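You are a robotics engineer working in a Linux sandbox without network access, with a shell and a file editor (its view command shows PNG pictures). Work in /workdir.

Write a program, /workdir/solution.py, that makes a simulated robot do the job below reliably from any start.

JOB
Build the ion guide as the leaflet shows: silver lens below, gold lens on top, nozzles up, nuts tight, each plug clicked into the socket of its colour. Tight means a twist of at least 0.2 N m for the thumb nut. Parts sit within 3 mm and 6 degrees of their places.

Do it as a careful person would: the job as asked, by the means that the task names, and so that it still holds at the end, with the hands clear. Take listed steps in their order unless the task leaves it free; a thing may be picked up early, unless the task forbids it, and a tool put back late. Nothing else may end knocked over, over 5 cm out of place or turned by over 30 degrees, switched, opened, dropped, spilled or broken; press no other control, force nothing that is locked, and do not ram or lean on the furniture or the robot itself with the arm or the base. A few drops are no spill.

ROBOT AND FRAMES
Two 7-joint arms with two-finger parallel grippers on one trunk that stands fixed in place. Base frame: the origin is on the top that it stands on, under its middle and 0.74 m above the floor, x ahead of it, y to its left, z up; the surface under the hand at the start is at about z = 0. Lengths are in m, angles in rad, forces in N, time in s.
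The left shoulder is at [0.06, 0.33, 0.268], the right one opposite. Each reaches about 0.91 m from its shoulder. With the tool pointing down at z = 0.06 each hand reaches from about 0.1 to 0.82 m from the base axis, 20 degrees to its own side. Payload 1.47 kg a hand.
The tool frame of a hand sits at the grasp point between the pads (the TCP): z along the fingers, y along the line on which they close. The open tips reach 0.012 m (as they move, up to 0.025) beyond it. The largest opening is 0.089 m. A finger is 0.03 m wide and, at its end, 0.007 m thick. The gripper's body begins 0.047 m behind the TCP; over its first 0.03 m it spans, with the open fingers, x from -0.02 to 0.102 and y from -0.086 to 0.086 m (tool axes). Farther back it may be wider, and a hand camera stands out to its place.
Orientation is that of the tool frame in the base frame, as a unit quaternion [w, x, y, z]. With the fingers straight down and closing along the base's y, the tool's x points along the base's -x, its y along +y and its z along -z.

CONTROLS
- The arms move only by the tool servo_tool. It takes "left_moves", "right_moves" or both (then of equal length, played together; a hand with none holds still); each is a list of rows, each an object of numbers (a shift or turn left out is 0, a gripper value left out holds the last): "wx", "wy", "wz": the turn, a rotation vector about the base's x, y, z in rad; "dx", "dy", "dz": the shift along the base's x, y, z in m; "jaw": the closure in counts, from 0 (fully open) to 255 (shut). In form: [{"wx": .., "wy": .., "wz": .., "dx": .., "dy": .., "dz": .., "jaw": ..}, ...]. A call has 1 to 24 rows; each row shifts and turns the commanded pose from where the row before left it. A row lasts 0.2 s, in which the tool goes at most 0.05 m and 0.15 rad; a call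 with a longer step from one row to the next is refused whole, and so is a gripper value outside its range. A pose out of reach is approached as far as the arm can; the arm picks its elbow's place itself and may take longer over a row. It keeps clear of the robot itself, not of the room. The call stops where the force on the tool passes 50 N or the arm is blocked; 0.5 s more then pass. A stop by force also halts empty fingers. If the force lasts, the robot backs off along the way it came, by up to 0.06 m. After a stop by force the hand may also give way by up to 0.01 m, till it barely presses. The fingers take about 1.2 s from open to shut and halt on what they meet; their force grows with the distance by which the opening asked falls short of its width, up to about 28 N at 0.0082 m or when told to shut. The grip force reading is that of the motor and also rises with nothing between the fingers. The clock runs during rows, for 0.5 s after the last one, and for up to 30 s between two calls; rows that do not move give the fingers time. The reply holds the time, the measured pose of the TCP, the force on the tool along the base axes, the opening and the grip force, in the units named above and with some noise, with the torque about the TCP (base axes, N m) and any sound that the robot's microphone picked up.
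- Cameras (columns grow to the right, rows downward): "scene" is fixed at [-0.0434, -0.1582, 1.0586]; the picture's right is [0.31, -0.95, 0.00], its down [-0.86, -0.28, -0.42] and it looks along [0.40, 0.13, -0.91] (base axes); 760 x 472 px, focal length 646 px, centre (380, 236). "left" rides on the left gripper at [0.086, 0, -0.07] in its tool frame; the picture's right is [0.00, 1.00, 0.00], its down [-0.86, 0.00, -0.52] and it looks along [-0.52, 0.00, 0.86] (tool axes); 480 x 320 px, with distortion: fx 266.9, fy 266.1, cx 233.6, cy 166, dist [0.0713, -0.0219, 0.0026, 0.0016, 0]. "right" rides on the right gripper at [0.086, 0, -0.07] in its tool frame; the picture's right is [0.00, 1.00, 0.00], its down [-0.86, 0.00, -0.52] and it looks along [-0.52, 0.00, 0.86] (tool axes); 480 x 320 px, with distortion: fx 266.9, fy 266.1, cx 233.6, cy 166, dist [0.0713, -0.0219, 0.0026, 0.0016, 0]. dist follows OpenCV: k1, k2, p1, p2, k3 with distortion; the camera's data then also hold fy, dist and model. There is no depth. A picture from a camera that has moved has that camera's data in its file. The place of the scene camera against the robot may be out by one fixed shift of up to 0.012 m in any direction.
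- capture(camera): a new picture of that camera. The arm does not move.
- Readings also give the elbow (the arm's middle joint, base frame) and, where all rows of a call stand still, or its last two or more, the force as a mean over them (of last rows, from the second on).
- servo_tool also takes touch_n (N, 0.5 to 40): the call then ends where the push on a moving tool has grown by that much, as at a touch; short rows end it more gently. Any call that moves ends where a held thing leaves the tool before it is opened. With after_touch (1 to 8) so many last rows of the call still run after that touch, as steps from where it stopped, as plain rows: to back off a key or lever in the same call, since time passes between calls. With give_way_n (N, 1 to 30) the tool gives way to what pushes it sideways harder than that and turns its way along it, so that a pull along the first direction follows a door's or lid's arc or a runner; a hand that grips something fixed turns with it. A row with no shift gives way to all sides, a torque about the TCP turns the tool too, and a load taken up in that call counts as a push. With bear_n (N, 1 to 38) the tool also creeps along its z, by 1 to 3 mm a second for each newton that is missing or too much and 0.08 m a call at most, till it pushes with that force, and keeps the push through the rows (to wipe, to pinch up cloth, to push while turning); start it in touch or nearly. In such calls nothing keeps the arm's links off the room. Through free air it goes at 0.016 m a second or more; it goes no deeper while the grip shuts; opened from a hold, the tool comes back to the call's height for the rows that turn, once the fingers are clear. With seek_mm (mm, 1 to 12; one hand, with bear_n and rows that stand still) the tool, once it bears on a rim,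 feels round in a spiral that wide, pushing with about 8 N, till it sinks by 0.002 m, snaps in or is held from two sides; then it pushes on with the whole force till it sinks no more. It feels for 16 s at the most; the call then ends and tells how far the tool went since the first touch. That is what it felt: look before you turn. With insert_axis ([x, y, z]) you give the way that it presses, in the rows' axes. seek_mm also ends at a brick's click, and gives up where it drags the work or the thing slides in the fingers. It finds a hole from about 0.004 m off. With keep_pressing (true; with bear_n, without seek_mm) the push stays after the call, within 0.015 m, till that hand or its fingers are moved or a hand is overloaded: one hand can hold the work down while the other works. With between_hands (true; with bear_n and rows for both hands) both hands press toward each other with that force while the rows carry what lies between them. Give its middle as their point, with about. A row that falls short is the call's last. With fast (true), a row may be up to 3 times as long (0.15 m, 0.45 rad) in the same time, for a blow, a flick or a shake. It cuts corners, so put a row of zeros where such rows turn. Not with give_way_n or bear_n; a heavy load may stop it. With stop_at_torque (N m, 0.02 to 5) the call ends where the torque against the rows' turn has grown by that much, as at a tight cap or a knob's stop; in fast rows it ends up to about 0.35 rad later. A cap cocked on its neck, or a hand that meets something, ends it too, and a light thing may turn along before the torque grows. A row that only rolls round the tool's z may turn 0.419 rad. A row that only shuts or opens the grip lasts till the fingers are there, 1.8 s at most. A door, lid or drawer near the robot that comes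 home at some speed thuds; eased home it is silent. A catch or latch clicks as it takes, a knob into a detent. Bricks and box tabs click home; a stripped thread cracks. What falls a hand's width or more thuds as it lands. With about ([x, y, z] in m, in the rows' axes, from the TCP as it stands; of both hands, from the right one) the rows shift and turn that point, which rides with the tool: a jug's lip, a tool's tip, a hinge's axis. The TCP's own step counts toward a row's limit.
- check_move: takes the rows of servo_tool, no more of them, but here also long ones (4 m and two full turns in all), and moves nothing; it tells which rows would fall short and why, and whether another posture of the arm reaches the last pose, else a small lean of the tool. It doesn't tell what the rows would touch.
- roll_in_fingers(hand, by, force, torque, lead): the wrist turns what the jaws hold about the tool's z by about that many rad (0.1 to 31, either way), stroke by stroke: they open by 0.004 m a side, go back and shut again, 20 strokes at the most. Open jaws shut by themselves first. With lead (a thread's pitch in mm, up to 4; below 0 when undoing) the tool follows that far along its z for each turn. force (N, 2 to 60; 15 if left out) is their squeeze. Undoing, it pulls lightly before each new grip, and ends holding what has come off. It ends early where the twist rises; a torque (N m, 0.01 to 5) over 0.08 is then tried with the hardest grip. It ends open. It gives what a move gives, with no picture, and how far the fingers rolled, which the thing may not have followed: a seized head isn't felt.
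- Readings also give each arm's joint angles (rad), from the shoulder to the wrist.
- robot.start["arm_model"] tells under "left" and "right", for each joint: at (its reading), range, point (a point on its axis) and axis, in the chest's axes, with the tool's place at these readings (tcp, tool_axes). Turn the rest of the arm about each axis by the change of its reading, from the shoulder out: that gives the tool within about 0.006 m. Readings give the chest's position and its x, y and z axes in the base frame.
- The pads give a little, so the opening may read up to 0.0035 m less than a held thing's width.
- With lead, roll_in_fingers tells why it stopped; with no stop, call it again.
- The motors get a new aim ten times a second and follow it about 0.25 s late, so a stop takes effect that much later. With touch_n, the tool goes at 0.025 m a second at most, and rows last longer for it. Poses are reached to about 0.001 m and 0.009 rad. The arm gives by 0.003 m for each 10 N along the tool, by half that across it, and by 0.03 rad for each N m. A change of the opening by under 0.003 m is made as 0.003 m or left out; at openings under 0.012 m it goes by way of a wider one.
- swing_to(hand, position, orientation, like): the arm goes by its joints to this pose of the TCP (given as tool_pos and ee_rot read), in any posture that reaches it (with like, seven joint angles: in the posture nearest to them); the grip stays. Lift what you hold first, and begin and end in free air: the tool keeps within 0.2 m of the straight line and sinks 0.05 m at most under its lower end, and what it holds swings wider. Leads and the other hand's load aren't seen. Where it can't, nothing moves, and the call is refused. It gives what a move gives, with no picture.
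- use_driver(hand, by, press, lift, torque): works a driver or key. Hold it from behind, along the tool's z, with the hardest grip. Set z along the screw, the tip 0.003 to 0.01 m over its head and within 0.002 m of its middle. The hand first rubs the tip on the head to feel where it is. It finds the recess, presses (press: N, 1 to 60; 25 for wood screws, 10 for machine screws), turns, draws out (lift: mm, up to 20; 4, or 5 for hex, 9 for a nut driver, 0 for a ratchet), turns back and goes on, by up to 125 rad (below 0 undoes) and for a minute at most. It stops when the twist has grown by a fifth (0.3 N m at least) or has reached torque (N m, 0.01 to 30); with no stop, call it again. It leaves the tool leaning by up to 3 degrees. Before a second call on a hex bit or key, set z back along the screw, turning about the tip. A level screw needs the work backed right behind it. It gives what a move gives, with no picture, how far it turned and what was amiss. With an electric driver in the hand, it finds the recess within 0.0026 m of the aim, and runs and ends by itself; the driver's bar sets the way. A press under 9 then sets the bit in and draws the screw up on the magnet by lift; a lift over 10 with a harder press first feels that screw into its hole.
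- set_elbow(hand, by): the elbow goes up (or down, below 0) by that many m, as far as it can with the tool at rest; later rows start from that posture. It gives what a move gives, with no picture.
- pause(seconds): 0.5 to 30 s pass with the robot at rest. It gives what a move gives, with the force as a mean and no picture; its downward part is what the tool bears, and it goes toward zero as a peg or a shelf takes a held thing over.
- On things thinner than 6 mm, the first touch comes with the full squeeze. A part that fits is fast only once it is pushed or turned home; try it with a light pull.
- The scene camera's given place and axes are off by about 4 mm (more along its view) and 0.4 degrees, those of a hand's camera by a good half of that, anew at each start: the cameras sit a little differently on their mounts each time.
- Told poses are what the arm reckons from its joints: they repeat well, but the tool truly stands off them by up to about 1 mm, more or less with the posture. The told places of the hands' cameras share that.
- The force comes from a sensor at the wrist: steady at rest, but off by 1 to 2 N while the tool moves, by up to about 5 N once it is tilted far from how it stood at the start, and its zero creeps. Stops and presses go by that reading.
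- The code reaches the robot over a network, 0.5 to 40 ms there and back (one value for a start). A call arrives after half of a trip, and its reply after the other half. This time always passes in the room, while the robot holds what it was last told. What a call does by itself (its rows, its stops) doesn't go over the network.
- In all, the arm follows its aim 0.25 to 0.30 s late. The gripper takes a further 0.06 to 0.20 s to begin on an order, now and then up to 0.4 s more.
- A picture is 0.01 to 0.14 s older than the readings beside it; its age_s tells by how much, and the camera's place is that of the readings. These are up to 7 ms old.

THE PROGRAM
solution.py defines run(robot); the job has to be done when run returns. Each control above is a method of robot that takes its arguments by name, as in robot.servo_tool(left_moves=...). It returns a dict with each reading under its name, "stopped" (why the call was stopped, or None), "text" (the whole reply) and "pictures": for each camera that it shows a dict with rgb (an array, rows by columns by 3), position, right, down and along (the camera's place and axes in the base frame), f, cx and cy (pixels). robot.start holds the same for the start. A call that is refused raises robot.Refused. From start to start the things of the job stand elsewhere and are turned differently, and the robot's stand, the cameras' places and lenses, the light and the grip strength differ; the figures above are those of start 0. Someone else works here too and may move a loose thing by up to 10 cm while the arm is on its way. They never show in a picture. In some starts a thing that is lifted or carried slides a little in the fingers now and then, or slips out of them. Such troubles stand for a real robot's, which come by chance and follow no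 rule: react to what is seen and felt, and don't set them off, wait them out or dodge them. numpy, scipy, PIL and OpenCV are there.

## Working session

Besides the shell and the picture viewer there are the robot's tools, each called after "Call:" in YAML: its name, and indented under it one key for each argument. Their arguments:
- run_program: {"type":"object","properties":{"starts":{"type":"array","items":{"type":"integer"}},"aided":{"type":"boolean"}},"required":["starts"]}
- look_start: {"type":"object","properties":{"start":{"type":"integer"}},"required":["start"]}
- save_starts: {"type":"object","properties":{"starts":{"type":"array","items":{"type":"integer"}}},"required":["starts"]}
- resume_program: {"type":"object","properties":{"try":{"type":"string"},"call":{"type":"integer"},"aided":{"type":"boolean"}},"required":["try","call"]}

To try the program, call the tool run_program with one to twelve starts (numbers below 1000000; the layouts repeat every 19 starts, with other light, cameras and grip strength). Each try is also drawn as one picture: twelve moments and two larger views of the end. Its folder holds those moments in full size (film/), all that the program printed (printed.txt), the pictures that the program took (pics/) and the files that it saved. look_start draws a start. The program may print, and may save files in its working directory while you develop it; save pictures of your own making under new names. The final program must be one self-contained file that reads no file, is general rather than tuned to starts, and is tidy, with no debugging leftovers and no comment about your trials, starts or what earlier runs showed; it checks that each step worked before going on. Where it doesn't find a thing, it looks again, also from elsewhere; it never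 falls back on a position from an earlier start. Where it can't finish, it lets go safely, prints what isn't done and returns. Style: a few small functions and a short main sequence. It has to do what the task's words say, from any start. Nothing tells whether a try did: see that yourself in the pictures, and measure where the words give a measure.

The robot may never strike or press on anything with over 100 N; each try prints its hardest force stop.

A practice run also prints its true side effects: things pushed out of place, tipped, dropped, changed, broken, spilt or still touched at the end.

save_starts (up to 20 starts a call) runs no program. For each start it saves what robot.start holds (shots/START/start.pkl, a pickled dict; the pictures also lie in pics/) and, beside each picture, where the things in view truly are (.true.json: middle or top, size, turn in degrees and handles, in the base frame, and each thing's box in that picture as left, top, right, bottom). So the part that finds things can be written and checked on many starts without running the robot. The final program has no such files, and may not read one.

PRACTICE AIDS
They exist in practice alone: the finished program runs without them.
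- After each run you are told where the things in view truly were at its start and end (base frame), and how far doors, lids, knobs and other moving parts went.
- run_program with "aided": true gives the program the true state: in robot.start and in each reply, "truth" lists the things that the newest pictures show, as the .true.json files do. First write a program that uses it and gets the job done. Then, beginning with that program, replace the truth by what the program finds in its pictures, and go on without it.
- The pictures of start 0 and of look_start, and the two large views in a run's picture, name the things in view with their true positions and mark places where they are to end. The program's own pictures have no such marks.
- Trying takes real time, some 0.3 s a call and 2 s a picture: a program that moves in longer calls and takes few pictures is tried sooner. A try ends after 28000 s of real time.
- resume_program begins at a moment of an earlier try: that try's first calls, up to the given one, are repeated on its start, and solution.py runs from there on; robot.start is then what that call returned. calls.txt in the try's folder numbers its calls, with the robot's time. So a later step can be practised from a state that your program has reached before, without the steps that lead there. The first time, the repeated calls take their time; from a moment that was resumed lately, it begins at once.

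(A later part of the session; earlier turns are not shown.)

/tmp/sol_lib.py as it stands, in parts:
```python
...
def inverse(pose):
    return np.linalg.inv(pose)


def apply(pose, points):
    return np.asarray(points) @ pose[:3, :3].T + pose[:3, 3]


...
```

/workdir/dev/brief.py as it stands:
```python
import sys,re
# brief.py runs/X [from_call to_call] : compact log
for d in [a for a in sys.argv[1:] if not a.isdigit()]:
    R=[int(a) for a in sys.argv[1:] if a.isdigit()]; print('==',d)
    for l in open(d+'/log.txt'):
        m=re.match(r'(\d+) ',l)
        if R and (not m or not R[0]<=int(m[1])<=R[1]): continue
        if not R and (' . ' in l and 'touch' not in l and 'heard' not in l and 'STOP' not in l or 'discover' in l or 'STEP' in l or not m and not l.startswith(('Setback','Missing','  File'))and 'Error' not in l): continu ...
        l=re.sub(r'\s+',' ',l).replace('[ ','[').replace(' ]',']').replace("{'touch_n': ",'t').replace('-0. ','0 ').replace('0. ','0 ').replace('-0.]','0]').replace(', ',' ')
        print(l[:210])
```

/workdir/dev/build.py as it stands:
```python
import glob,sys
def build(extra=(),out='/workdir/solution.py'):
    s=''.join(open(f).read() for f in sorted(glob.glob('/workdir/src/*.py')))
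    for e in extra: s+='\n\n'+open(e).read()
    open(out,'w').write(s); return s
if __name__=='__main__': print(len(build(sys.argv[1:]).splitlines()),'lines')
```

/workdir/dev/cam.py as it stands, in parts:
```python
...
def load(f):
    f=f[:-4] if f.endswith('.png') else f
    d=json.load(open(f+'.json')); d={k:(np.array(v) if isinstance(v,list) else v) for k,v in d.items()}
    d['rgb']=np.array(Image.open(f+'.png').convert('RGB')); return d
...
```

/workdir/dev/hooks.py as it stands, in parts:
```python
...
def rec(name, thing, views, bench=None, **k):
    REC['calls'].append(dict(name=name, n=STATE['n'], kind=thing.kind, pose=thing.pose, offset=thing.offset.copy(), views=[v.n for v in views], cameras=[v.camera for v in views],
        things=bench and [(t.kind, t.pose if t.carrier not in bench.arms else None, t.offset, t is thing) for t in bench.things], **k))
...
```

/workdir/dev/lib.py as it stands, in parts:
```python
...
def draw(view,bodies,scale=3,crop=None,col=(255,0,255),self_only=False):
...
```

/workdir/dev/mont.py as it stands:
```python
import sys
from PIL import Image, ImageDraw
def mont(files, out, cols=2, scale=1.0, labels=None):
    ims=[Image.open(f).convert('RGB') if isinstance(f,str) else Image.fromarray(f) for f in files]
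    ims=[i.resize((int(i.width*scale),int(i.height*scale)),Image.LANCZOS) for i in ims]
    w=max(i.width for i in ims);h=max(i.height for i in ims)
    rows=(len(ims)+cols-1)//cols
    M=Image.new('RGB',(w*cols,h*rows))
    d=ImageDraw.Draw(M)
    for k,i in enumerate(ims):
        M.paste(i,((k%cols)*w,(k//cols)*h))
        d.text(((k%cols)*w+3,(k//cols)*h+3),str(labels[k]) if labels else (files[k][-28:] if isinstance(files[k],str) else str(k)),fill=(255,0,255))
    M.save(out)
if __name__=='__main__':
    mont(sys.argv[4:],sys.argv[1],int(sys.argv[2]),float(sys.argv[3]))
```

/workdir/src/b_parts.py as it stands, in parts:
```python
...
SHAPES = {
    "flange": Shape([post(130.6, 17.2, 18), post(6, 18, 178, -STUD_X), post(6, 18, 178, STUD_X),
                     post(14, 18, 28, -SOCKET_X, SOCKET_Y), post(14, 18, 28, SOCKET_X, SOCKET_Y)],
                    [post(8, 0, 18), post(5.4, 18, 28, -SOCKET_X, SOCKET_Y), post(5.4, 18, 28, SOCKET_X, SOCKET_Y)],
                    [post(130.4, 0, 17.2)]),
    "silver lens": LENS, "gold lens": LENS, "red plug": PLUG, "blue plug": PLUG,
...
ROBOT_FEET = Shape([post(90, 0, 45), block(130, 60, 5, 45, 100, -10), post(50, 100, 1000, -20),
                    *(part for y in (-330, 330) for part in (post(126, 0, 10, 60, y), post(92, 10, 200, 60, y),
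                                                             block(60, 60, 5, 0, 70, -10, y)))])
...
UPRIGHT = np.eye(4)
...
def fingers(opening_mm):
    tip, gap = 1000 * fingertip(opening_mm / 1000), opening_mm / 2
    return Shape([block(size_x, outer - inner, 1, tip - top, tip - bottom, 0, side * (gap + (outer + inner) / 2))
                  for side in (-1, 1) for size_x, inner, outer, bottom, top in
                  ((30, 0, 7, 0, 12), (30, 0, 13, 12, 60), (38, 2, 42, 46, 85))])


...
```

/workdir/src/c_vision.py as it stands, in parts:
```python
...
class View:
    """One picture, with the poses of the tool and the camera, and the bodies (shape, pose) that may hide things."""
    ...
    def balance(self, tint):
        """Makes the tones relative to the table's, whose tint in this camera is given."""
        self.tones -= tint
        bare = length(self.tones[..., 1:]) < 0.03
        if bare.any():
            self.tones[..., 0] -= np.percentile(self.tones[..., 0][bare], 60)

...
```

```bash
cd /workdir; python dev/brief.py runs/016_start7 188 191 | cut -c1-200;python dev/brief.py runs/016_start7 222 224 | cut -c1-200; python dev/brief.py runs/016_start7 256 260 | cut -c1-400;python dev/brief.py runs/016_start7 289 291 | cut -c1-200; python dev/brief.py runs/016_start1 108 112 | cut -c1-200; python dev/brief.py runs/016_start1 117 121 | cut -c1-200; python - <<'E'
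exec(open('/workdir/dev/lib.py').read())
for d in('016_start7','016_start3'):
    R=pickle.load(open(f'/workdir/runs/{d}/rec.pkl','rb')); v=R['views']; k=sorted(v)
    seen=set()
    for n in k[-8:]:
        for t in v[n]['truth']:
            if t['name']=='pole rod' and tuple(t['centre']) not in seen: seen.add(tuple(t['centre'])); print(t)
F=sorted(glob.glob('/workdir/runs/016_start7/pics/*.png'));G=sorted(glob.glob('/workdir/runs/016_start3/pics/*.png'))
mont([load(f)['rgb'] for f in F[-9:-8]+F[-6:-4]+G[-9:-8]+G[-6:-4]],'/workdir/dev/m1.png',3)
E
```

```text
== runs/016_start7
188 240 . servo l [0 0 -25.] t7} -> [329.4 291.5 39.7] F [-0.5 -0.3 -0.6] Tz 0.0 w 0.0645 
189 242 . servo l [0 0 0] 255 -> [333. 291.3 44.1] F [1.0 0.1 9.0] Tz 0.01 w 0.02 
189 242 RECOVER Missing('the silver lens is not where it was') 
190 244 . servo l [0 0 0] 175 -> [332.5 291.4 44.] F [-0.2 -0.2 -0.3] Tz 0.0 w 0.0275 
191 245 . servo l [0 0 242.5] -> [329.4 291.1 281.6] F [-0.4 0.0 -0.4] Tz 0.0 w 0.0275 
== runs/016_start7
222 280 . servo l [0 0 -25.] t7} -> [333.5 290.4 39.6] F [-0.1 -0.2 -0.1] Tz 0.01 w 0.0645 
223 282 . servo l [0 0 0] 255 -> [335.6 290.6 44.] F [1.1 0.8 9.5] Tz 0.01 w 0.02 
223 282 RECOVER Missing('the silver lens is not where it was') 
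224 283 . servo l [0 0 0] 175 -> [335.6 290.7 44.] F [0.2 -0.1 -0.4] Tz 0.0 w 0.0275 
== runs/016_start7
256 319 . servo l [0 0 -25.] t7} -> [335.4 291.7 39.3] F [0.0 0.0 -0.3] Tz 0.01 w 0.0645 
257 320 . servo l [0 0 0] 255 -> [335.3 291.5 39.] F [0.1 0.0 0.0] Tz -0.01 w 0.05 
258 322 . servo l [0 0 242.4] -> [336.3 291.7 180.8] F [-0.2 0.2 0.5] Tz 0.01 w 0.0155 STOP the held thing left the tool {'stopped in row 4 (left hand)': 'the held thing left the tool; the commanded pose is now
258 322 RECOVER Missing('the silver lens is not where it was') 
259 325 . swing l -> [60 570.1 329.9] F [0.3 -0.5 -0.3] Tz 0.01 w 0.0 
== runs/016_start7
289 358 . servo l [0 0 -25.] t7} -> [335.3 291.5 39.1] F [0.0 -0.3 -0.2] Tz 0.0 w 0.064 
290 360 . servo l [0 0 0] 255 -> [335.3 291.5 39.1] F [-0.4 -0.3 0.3] Tz -0.02 w 0.05 
291 361 . servo l [0 0 242.8] -> [335.2 291.6 281.6] F [-0.6 -0.2 -1.8] Tz 0.0 w 0.05 
291 361 MOUNT silver lens left c2.2 tilt -0.00 at [0.274 0.094 0.106] J[0.9 -0.5 -0.1 2.4 0 1.3 -0.6] 
== runs/016_start1
108 130 . servo l [-42.9 25. -224.1] -> [189.2 -405.6 78.4] F [1.2 0.8 0.6] Tz -0.11 w 0.0281 
110 132 measure red plug q 0.65 moved [1.5 0.5 0] [0 0 0.025] err [-0.2 0.1 -0.1] tilt 90 yaw -98.0 
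110 132 measure red plug q 0.36 moved [0.1 0.5 0] [0 0 0.033] err [0.8 8.8 -0.1] tilt 90 yaw -98.0 
111 132 . servo l [0.6 0.6 -25.] -> [189.1 -405.6 73.9] F [0.8 0.3 0.2] Tz -0.09 w 0.0281 {'left hand out of reach approached as far as the arm can': "row 1 (row 1: the arm would meet the robot's body
111 132 RECOVER Setback('the left hand did not get through') 
112 134 . servo l [0 0 0] 151 -> [189.3 -405.4 73.7] F [0.7 0.4 0.2] Tz -0.07 w 0.036 
== runs/016_start1
117 145 . servo r [-42.9 24.7 -224.1] -> [190.3 -404.7 78.3] F [0.5 -0.3 0.9] Tz 0.04 w 0.0275 
119 146 measure red plug q 0.68 moved [-0.8 0.1 0] [0 0 -0.002] err [-1. 0.2 -0.1] tilt 90 yaw -98.0 
119 146 measure red plug q 0.35 moved [-0.8 -0.1 0] [0 0 -0.002] err [0.2 8.9 -0.1] tilt 90 yaw -98.0 
120 147 . servo r [-0.7 0.1 -25.] -> [190.9 -404.5 74.5] F [0.4 -0.1 1.2] Tz 0.05 w 0.0275 {'right hand out of reach approached as far as the arm can': "row 1 (row 1: the arm would meet the robot's bo
120 147 RECOVER Setback('the right hand did not get through') 
121 148 . servo r [0 0 0] 153 -> [190.9 -404.5 74.4] F [0.4 -0.2 1.2] Tz 0.03 w 0.0355 
{'name': 'pole rod', 'centre': [0.396, -0.059, 0.057], 'size': [0.016, 0.016, 0.108], 'yaw': -97.0, 'tilt': 0, 'foot_top_z': [0.003, 0.111]}
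{'name': 'pole rod', 'centre': [0.391, -0.105, 0.057], 'size': [0.016, 0.016, 0.108], 'yaw': -97.0, 'tilt': 0, 'foot_top_z': [0.003, 0.111]}
{'name': 'pole rod', 'centre': [0.385, -0.151, 0.057], 'size': [0.016, 0.016, 0.108], 'yaw': -97.0, 'tilt': 0, 'foot_top_z': [0.003, 0.111]}
{'name': 'pole rod', 'centre': [0.393, -0.183, 0.061], 'size': [0.016, 0.016, 0.108], 'yaw': -96.0, 'tilt': 28, 'foot_top_z': [0.008, 0.114]}
{'name': 'pole rod', 'centre': [0.407, -0.174, 0.057], 'size': [0.016, 0.016, 0.108], 'yaw': -104.0, 'tilt': 0, 'foot_top_z': [0.003, 0.111]}
{'name': 'pole rod', 'centre': [0.378, -0.232, 0.061], 'size': [0.016, 0.016, 0.108], 'yaw': -93.0, 'tilt': 31, 'foot_top_z': [0.009, 0.113]}
{'name': 'pole rod', 'centre': [0.316, 0.041, 0.089], 'size': [0.016, 0.016, 0.108], 'yaw': -114.0, 'tilt': 0, 'foot_top_z': [0.035, 0.143]}
{'name': 'pole rod', 'centre': [0.294, 0.04, 0.089], 'size': [0.016, 0.016, 0.108], 'yaw': -42.0, 'tilt': 0, 'foot_top_z': [0.035, 0.143]}
```

View /workdir/dev/m1.png

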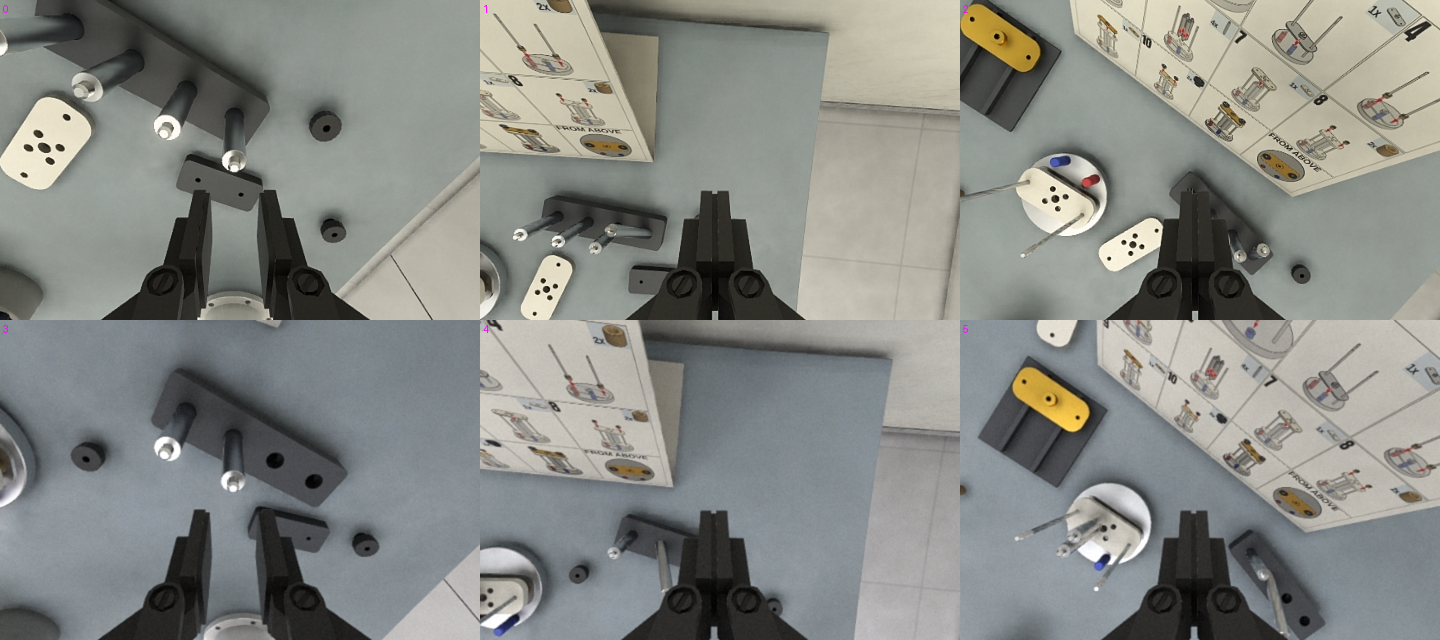

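```bash
cd /workdir; python dev/brief.py runs/016_start7 345 354 | cut -c1-150; cat >> dev/lib.py <<'E'
class Run:
    def __init__(s,d):
        s.d=d if d.startswith('/') else '/workdir/runs/'+d; s.R=pickle.load(open(s.d+'/rec.pkl','rb')); s.F=[f for f in sorted(glob.glob(s.d+'/pics/*.png'),key=lambda f:int(f.split('/')[-1].split('_')[0])) if '/000_' not in f]
        s.calls=s.R['calls']
    def view(s,n,camera):
        r=s.R['views'][n]; v=View(load(s.F[n-1]),r['tool'],inverse(r['tool'])@camera,[(ROBOT_FEET,UPRIGHT),(fingers(round(1000*r['opening'])),r['tool'])]); v.truth=r['truth']; v.side=r['side']
        if r['tint'] is not None: v.balance(r['tint'])
        return v
    def views(s,c): return [s.view(n,cam) for n,cam in zip(c['views'],c['cameras'])]
    def at(s,n,name=None): return [c for c in s.calls if c['n']==n and name in(None,c['name'])]
E
python - <<'E'
exec(open('/workdir/dev/lib.py').read())
r=Run('016_start7'); ims=[]
for n in (326,330,356,360,366):
    c=r.at(n,'held')[0]; v=r.views(c)[0]; ims.append(draw(v,[(SHAPES[c['kind']],v.tool@c['offset'])],5,(480,480)))
    print([ (t['centre'],t['tilt'],apply(inverse(v.tool),t['centre'])*1000) for t in v.truth if 'spacer' in t['name'] and t['centre'][2]>.1], apply(c['offset'],[0,0,.006])*1000)
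c=r.at(384)[0]; v=r.views(c)[0]; ims.append(draw(v,[(SHAPES[c['kind']],c['pose'])],5,(480,480)))
mont(ims,'/workdir/dev/m1.png',3)
E
```

```text
== runs/016_start7
345 441 . servo l [0 0 -25.] t7} -> [379.6 395.9 30.6] F [0.9 -1.2 -0.8] Tz 0.06 w 0.0305 
346 442 . servo l [0 0 0] 255 -> [379.5 396. 30.5] F [0.9 -1.2 -0.7] Tz 0.06 w 0.0155 
347 445 . servo l [0 0 256.2] -> [379.9 395.6 285.5] F [1.0 -1.1 -1.2] Tz 0.08 w 0.0155 
347 445 MOUNT spacer left c1.9 tilt 0.80 at [0.28 0.144 0.093] J[0.8 -0.3 -0.5 2.3 0.5 1.7 -2.3] 
348 445 REFUSED swing_to it found no way there; nothing moved 
349 449 . swing l -> [272.9 541.5 330.1] F [0.1 -0.4 -0.3] Tz 0.0 w 0.0155 
350 452 . swing l -> [279.3 143.7 285.5] F [0.2 -0.6 0.4] Tz -0.04 w 0.0155 
351 453 . servo l [22.3 -33.2 -63.3] -> [302.2 110.9 222.6] F [0.6 -0.4 -0.1] Tz -0.04 w 0.0155 
354 455 . servo l [-44.6 66.4 0.1] -> [257.4 177.2 222.6] F [0.5 -0.8 0.0] Tz -0.09 w 0.0155 
[([0.249, 0.019, 0.2], 0, array([-9.145 , -0.3806, 23.9982]))] [-10.0933   0.      23.4449]
[([0.277, 0.049, 0.189], 0, array([-9.4994, -0.1329, 23.3667]))] [-10.5605   0.1202  23.5979]
[([0.295, 0.106, 0.2], 4, array([-9.9538, -0.291 , 21.8865]))] [-11.3428   0.      23.3344]
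[([0.271, 0.138, 0.189], 4, array([-10.6189,   0.4356,  22.4145]))] [-12.8162   0.0511  23.1937]
[([0.272, 0.138, 0.19], 4, array([-10.5276,   0.214 ,  22.3639]))] [-13.0336   0.0804  23.2369]
```

View /workdir/dev/m1.png

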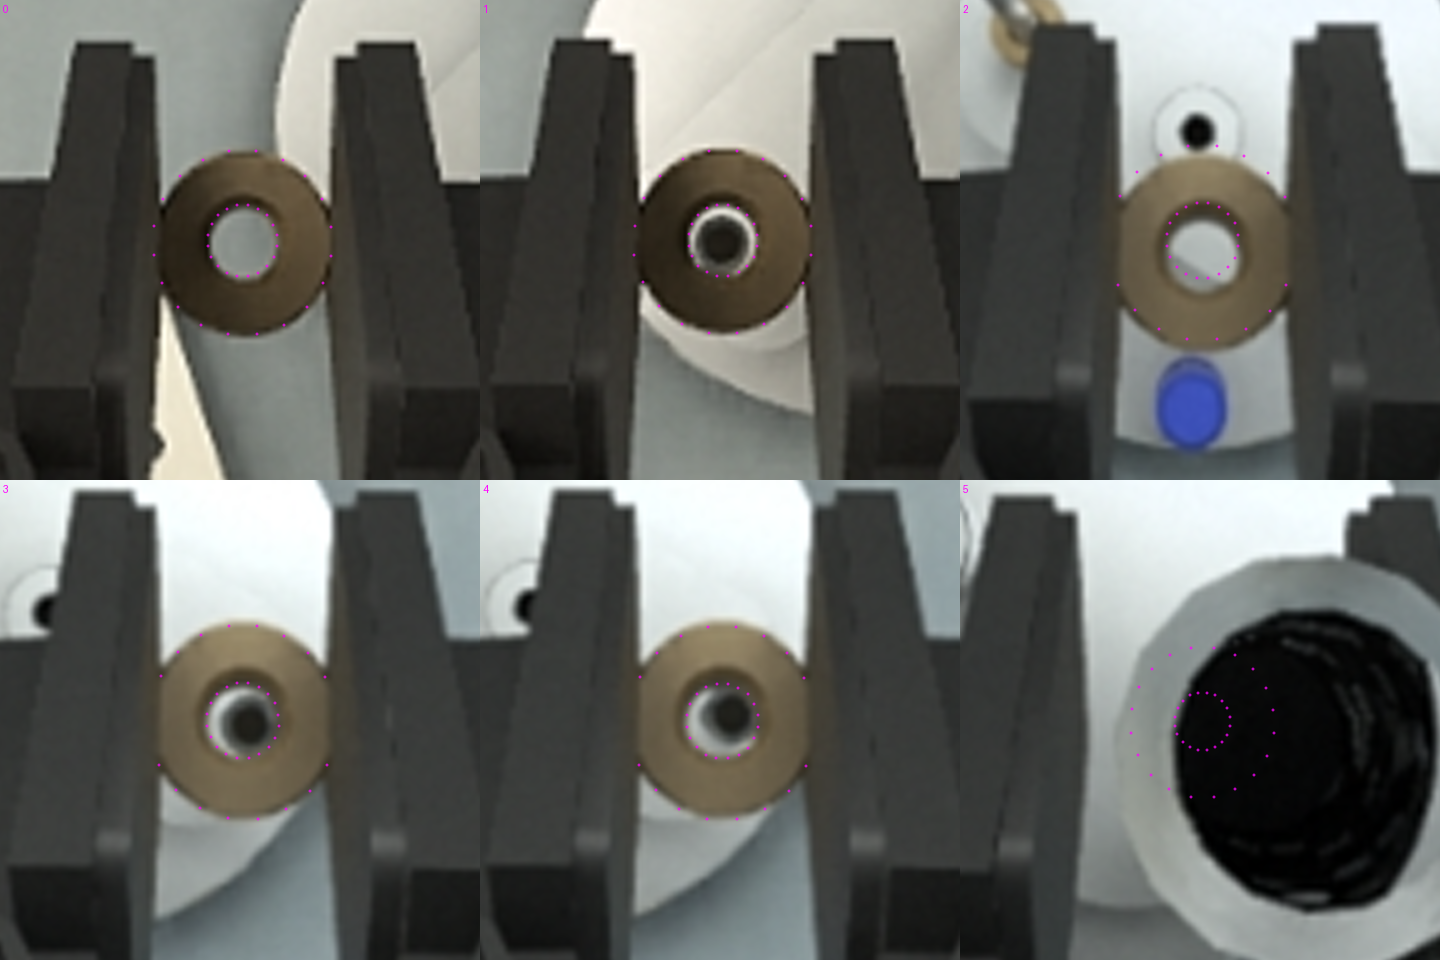

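```bash
cd /workdir && wc -l src/*.py dev/*.py && cat src/a_*.py src/b_*.py
```

```text
  158 src/a_geometry.py
  107 src/b_parts.py
  207 src/c_vision.py
  172 src/d_arm.py
   53 src/e_bench.py
  153 src/f_plan.py
  142 src/g_look.py
  127 src/h_skills.py
   69 src/i_main.py
   33 dev/base0.py
   10 dev/brief.py
    6 dev/build.py
   30 dev/cam.py
   32 dev/evalplan.py
   13 dev/evalsurvey.py
   84 dev/hooks.py
   38 dev/kin.py
   50 dev/lib.py
   15 dev/mont.py
   30 dev/t1.py
   48 dev/t2.py
 1577 total
"""Builds the ion guide: finds the parts with the hand cameras and stacks them in the leaflet's order."""
import collections
import contextlib
import copy
import functools
import itertools

import cv2
import numpy as np
from scipy import fft
from scipy.spatial.transform import Rotation


# ---------------------------------------------------------------- poses (4 x 4 matrices, metres)

def frame(axes=np.eye(3), origin=(0, 0, 0)):
    pose = np.eye(4)
    pose[:3, :3], pose[:3, 3] = axes, origin
    return pose


def twist(v):
    """The pose of a shift v[:3] and a rotation vector v[3:]."""
    return frame(cv2.Rodrigues(np.array(v[3:6], float))[0], v[:3])


def shift(x=0.0, y=0.0, z=0.0):
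    return frame(origin=(x, y, z))


def spin(angle):
    return twist([0, 0, 0, 0, 0, angle])


def pitch(angle):
    return twist([0, 0, 0, 0, angle, 0])


def inverse(pose):
    return np.linalg.inv(pose)


def apply(pose, points):
    return np.asarray(points) @ pose[:3, :3].T + pose[:3, 3]


def length(v):
    return np.linalg.norm(v, axis=-1)


def turn_between(a, b):
    """The rotation vector, in the base frame, that turns pose a into pose b."""
    return Rotation.from_matrix(b[:3, :3] @ a[:3, :3].T).as_rotvec()


def wrap(angle):
    return (angle + np.pi) % (2 * np.pi) - np.pi


# ---------------------------------------------------------------- shapes

def block(size_x, size_y, corner, z0, z1, x=0, y=0):
    """An upright block with rounded corners, given in mm."""
    return np.array([x, y, (z0 + z1) / 2, size_x / 2, size_y / 2, (z1 - z0) / 2, corner]) / 1000


def post(diameter, z0, z1, x=0, y=0):
    return block(diameter, diameter, diameter / 2, z0, z1, x, y)


def rims(solid, step=0.004):
    """Points on the lower and upper rim of a block, and the rim's direction at each."""
    hx, hy, hz, radius = solid[3:]
    a = np.radians(np.arange(0, 91, 5) + 90 * np.arange(4)[:, None])
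    corners = np.array([[1, 1], [-1, 1], [-1, -1], [1, -1]])[:, None] * [hx - radius, hy - radius]
    ring = (corners + radius * np.stack([np.cos(a), np.sin(a)], -1)).reshape(-1, 2)
    ring, a = np.vstack([ring, ring[:1]]), np.append(a, 2 * np.pi)
    run = np.append(0, np.cumsum(length(np.diff(ring, axis=0))))
    count = int(np.clip(run[-1] / step, 20, 120))
    at = (np.arange(count) + 0.5) * run[-1] / count
    x, y, a = (np.tile(np.interp(at, run, v), 2) for v in (ring[:, 0], ring[:, 1], a))
    return solid[:3] + np.c_[x, y, np.repeat([-hz, hz], count)], np.c_[-np.sin(a), np.cos(a), 0 * a]


def skin(solid):
    """Points on a block's rims and on eight upright lines between them."""
    points = rims(solid)[0]
    feet = np.array_split(points, 2)[0][::len(points) // 16]
    return np.vstack([points, *(feet + [0, 0, z] for z in np.arange(0.008, 2 * solid[5], 0.008))])


def flanks(solid, eye):
    """Points on the two upright lines that bound a block as seen from the eye."""
    hx, hy, hz, radius = solid[3:]
    heights = np.linspace(-hz, hz, int(np.clip(hz / 0.0015, 3, 40)) + 2)[1:-1]
    lines = [np.zeros((0, 3))]
    for sign in np.array([[1, 1], [-1, 1], [-1, -1], [1, -1]]):
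        centre = solid[:2] + sign * [hx - radius, hy - radius]
        sight = eye[:2] - centre
        if length(sight) > radius:
            for a in np.arctan2(sight[1], sight[0]) + np.array([1, -1]) * np.arccos(radius / length(sight)):
                normal = np.array([np.cos(a), np.sin(a)])
                if (normal * sign > 0).all():
                    lines.append(np.c_[np.tile(centre + radius * normal, (len(heights), 1)), solid[2] + heights])
    return np.vstack(lines)


def depth_in(local, size):
    """Signed distance of points, given in a block's own frame, from its surface."""
    q = np.abs(local) - size[..., :3]
    x, y, z = q[..., 0] + size[..., 3], q[..., 1] + size[..., 3], q[..., 2]
    flat = np.hypot(np.maximum(x, 0), np.maximum(y, 0)) + np.minimum(np.maximum(x, y), 0) - size[..., 3]
    return np.hypot(np.maximum(flat, 0), np.maximum(z, 0)) + np.minimum(np.maximum(flat, z), 0)


class Shape:
    """A rigid body made of blocks, with round holes. Dim blocks show no edges that can be trusted."""

    def __init__(self, solids, holes=(), dim=()):
        self.solids, self.clear = np.array([*solids, *dim]), solids
        outlines = [rims(s) for s in [*solids, *holes]]
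        self.points, self.tangents = (np.vstack(part) for part in zip(*outlines))
        self.skin = np.vstack([skin(s) for s in self.solids])
        self.middle = (self.skin.min(0) + self.skin.max(0)) / 2
        self.extent = self.skin.max(0) - self.middle
        self.radius = length(self.skin - self.middle).max()

    def edges(self, eye):
        sides = np.vstack([flanks(s, eye) for s in self.clear])
        return np.vstack([self.points, sides]), np.vstack([self.tangents, np.tile([0, 0, 1], (len(sides), 1))])

    def distance(self, points):
        return depth_in(points - self.solids[:, None, :3], self.solids[:, None, 3:]).min(0)

    def hides(self, eye, points):
        """Which points the body hides from the eye."""
        start, half, sight = eye - self.solids[:, :3], self.solids[:, 3:6], points - eye + 1e-12
        enter, leave = 0.0, 1.0
        for axis in range(3):
            ends = [(side * half[:, axis] - start[:, axis])[:, None] / sight[:, axis] for side in (-1, 1)]
            enter, leave = np.maximum(enter, np.minimum(*ends)), np.minimum(leave, np.maximum(*ends))
        k, n = np.nonzero(enter < leave)
        along = enter[k, n] + np.linspace(0.1, 0.9, 5)[:, None] * (leave - enter)[k, n]
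        inside = depth_in(start[k] + along[..., None] * sight[n], self.solids[k, 3:]).min(0) < -0.0002
        return np.bincount(n[inside], minlength=len(points)) > 0


def clearance(shape, pose, bodies, enough=0.03):
    """How far a shape stays from the bodies (shape, pose), up to `enough`."""
    gap = enough
    for other, place in bodies:
        relative = inverse(place) @ pose
        if length(apply(relative, shape.middle) - other.middle) < shape.radius + other.radius + gap:
            for a, b, a_to_b in ((shape, other, relative), (other, shape, inverse(relative))):
                points = apply(a_to_b, a.skin)
                near = points[(np.abs(points - b.middle) < b.extent + gap).all(1)]
                gap = b.distance(near).min(initial=gap)
    return gap


# ---------------------------------------------------------------- the things on the table (mm)

STUD_X, SOCKET_X, SOCKET_Y = 45, 26, -48
ROD_HOLES = list(itertools.product((-10.6, 10.6), repeat=2))
LENS = Shape([block(114, 50, 18, 0, 4), post(20, 4, 12)],
             [post(6.8, 0, 4, -STUD_X), post(6.8, 0, 4, STUD_X), post(8, 0, 12)])
PLUG = Shape([post(5, 0, 9), post(14, 9, 33)])
SHAPES = {
    "flange": Shape([post(130.6, 17.2, 18), post(6, 18, 178, -STUD_X), post(6, 18, 178, STUD_X),
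                     post(14, 18, 28, -SOCKET_X, SOCKET_Y), post(14, 18, 28, SOCKET_X, SOCKET_Y)],
                    [post(8, 0, 18), post(5.4, 18, 28, -SOCKET_X, SOCKET_Y), post(5.4, 18, 28, SOCKET_X, SOCKET_Y)],
                    [post(130.4, 0, 17.2)]),
    "silver lens": LENS, "gold lens": LENS, "red plug": PLUG, "blue plug": PLUG,
    "yoke": Shape([block(114, 50, 18, 0, 10)], [post(6.8, 0, 10, -STUD_X), post(6.8, 0, 10, STUD_X), post(12, 0, 10),
                                                *(post(8.7, 0, 10, x, y) for x, y in ROD_HOLES)]),
    "spacer": Shape([post(17, 0, 12)], [post(6.6, 0, 12)]),
    "rod": Shape([post(8, 0, 9), post(16, 9, 99), post(8, 99, 108)]),
    "nut": Shape([post(15, 0, 8), post(27, 8, 20)], [post(6.6, 0, 20)]),
    "rack": Shape([block(186, 50, 8, 0, 24)]),
    "leaflet": Shape([block(324, 420, 1, -4, 0, 162)]),
    "stand": Shape([block(90, 40, 6, 0, 14)], [post(5.8, 0, 14, -25), post(5.8, 0, 14, 25)]),
    "tray": Shape([block(140, 150, 1, 0, 4), block(8, 136, 1, 4, 15, -25), block(8, 136, 1, 4, 15, 25)]),
}
RACK_SLOTS = [shift(x, 0, 0.003) for x in (-0.069, -0.023, 0.023, 0.069)]
TRAY_HEIGHT, STUD_TOP, LEAFLET_SLOPE = 0.015, 0.178, 0.955
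ON_STUDS = ("silver lens", "gold lens", "yoke", "spacer", "nut")
ROBOT_FEET = Shape([post(90, 0, 45), block(130, 60, 5, 45, 100, -10), post(50, 100, 1000, -20),
                    *(part for y in (-330, 330) for part in (post(126, 0, 10, 60, y), post(92, 10, 200, 60, y),
                                                             block(60, 60, 5, 0, 70, -10, y)))])

# Lowest and highest brightness, red over green and green over blue (logarithms), against the table's.
PAINTS = {
    "red": [(-1.6, 0.45, -0.3), (0.6, 2.5, 0.3)], "blue": [(-1.6, -0.5, -2.5), (0.6, 0.1, -0.33)],
    "gold": [(-1.4, -0.05, 0.3), (1.0, 0.6, 3.0)], "tan": [(-1.2, 0.09, 0.13), (0.6, 0.35, 0.5)],
    "cream": [(0.1, 0.0, 0.0), (2.0, 0.16, 0.2)], "silver": [(-0.4, -0.02, -0.04), (2.0, 0.14, 0.1)],
    "dark": [(-4.0, -0.1, -0.12), (-0.38, 0.16, 0.14)], "table": [(-0.5, -0.035, -0.035), (0.25, 0.035, 0.035)],
}


def patch(kind, index, *scales):
    """Points inside the upper rim of one of a thing's blocks."""
    solid = SHAPES[kind].solids[index]
    rim = np.array_split(rims(solid)[0], 2)[1]
    return np.vstack([solid[:3] + (rim - solid[:3]) * [s, s, 1] for s in scales])


# Where each thing shows which paint, and how much that counts in telling it.
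PLUG_BODY, PLUG_PIN = (np.outer(np.linspace(*ends, 7), [0, 0, 0.001]) for ends in ((12, 30), (3, 7)))
COLOURS = {
    "flange": {"red": (patch("flange", 3, 0.6), 0.6), "blue": (patch("flange", 4, 0.6), 0.6)},
    "red plug": {"red": (PLUG_BODY, 1), "gold": (PLUG_PIN, 0.4)},
    "blue plug": {"blue": (PLUG_BODY, 1), "gold": (PLUG_PIN, 0.4)},
    "silver lens": {"silver": (patch("silver lens", 0, 0.6, 0.85), 1)},
    "gold lens": {"gold": (patch("gold lens", 0, 0.6, 0.85), 1)},
    "yoke": {"cream": (patch("yoke", 0, 0.7, 0.85), 0.8)},
    "spacer": {"tan": (patch("spacer", 0, 0.72), 1)},
    "nut": {"dark": (patch("nut", 1, 0.5, 0.8), 1)},
    "rack": {"dark": (patch("rack", 0, 0.85), 1)},
    "stand": {"dark": (patch("stand", 0, 0.8), 1)},
    "tray": {"dark": (patch("tray", 0, 0.95), 1)},
    "leaflet": {"cream": (patch("leaflet", 0, 0.97) * [0.3, 1, 1], 1)},
}


def lying(radius, middle):
    return shift(z=radius) @ pitch(-np.pi / 2) @ shift(z=-middle)


def turns(count, span=2 * np.pi):
    return np.arange(count) * span / count


# How each thing rests: its pose, the height of the outline that shows best from above, and the turns to try.
UPRIGHT = np.eye(4)
RESTS = {
    "leaflet": [(pitch(-LEAFLET_SLOPE), 0.0, np.radians(np.arange(-24, 25, 2)))],
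    "flange": [(UPRIGHT, 0.018, turns(48))],
    "tray": [(UPRIGHT, 0.004, turns(36, np.pi))],
    "rack": [(UPRIGHT, 0.024, turns(45, np.pi))],
    "stand": [(UPRIGHT, 0.014, turns(24, np.pi))],
    "silver lens": [(shift(z=TRAY_HEIGHT), 0.019, turns(30, np.pi))],
    "gold lens": [(shift(z=TRAY_HEIGHT), 0.019, turns(30, np.pi))],
    "yoke": [(UPRIGHT, 0.010, turns(30, np.pi))],
    "nut": [(UPRIGHT, 0.020, [0])],
    "spacer": [(UPRIGHT, 0.012, [0])],
    "red plug": [(lying(0.007, 0.021), 0.007, turns(18))],
    "blue plug": [(lying(0.007, 0.021), 0.007, turns(18))],
}


def fingertip(opening):
    """How far the fingertips reach beyond the TCP at an opening."""
    return np.sqrt(0.055 ** 2 - ((opening - 0.018) / 2) ** 2) - 0.030


@functools.lru_cache(maxsize=None)
def fingers(opening_mm):
    tip, gap = 1000 * fingertip(opening_mm / 1000), opening_mm / 2
    return Shape([block(size_x, outer - inner, 1, tip - top, tip - bottom, 0, side * (gap + (outer + inner) / 2))
                  for side in (-1, 1) for size_x, inner, outer, bottom, top in
                  ((30, 0, 7, 0, 12), (30, 0, 13, 12, 60), (38, 2, 42, 46, 85))])


HAND = Shape([block(54, 108, 10, -81, -47, 5), block(98, 108, 10, -150, -81, -8), post(96, -215, -150),
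              block(52, 14, 1, -126, -82, 58), block(44, 36, 1, -100, -62, 91)])
```

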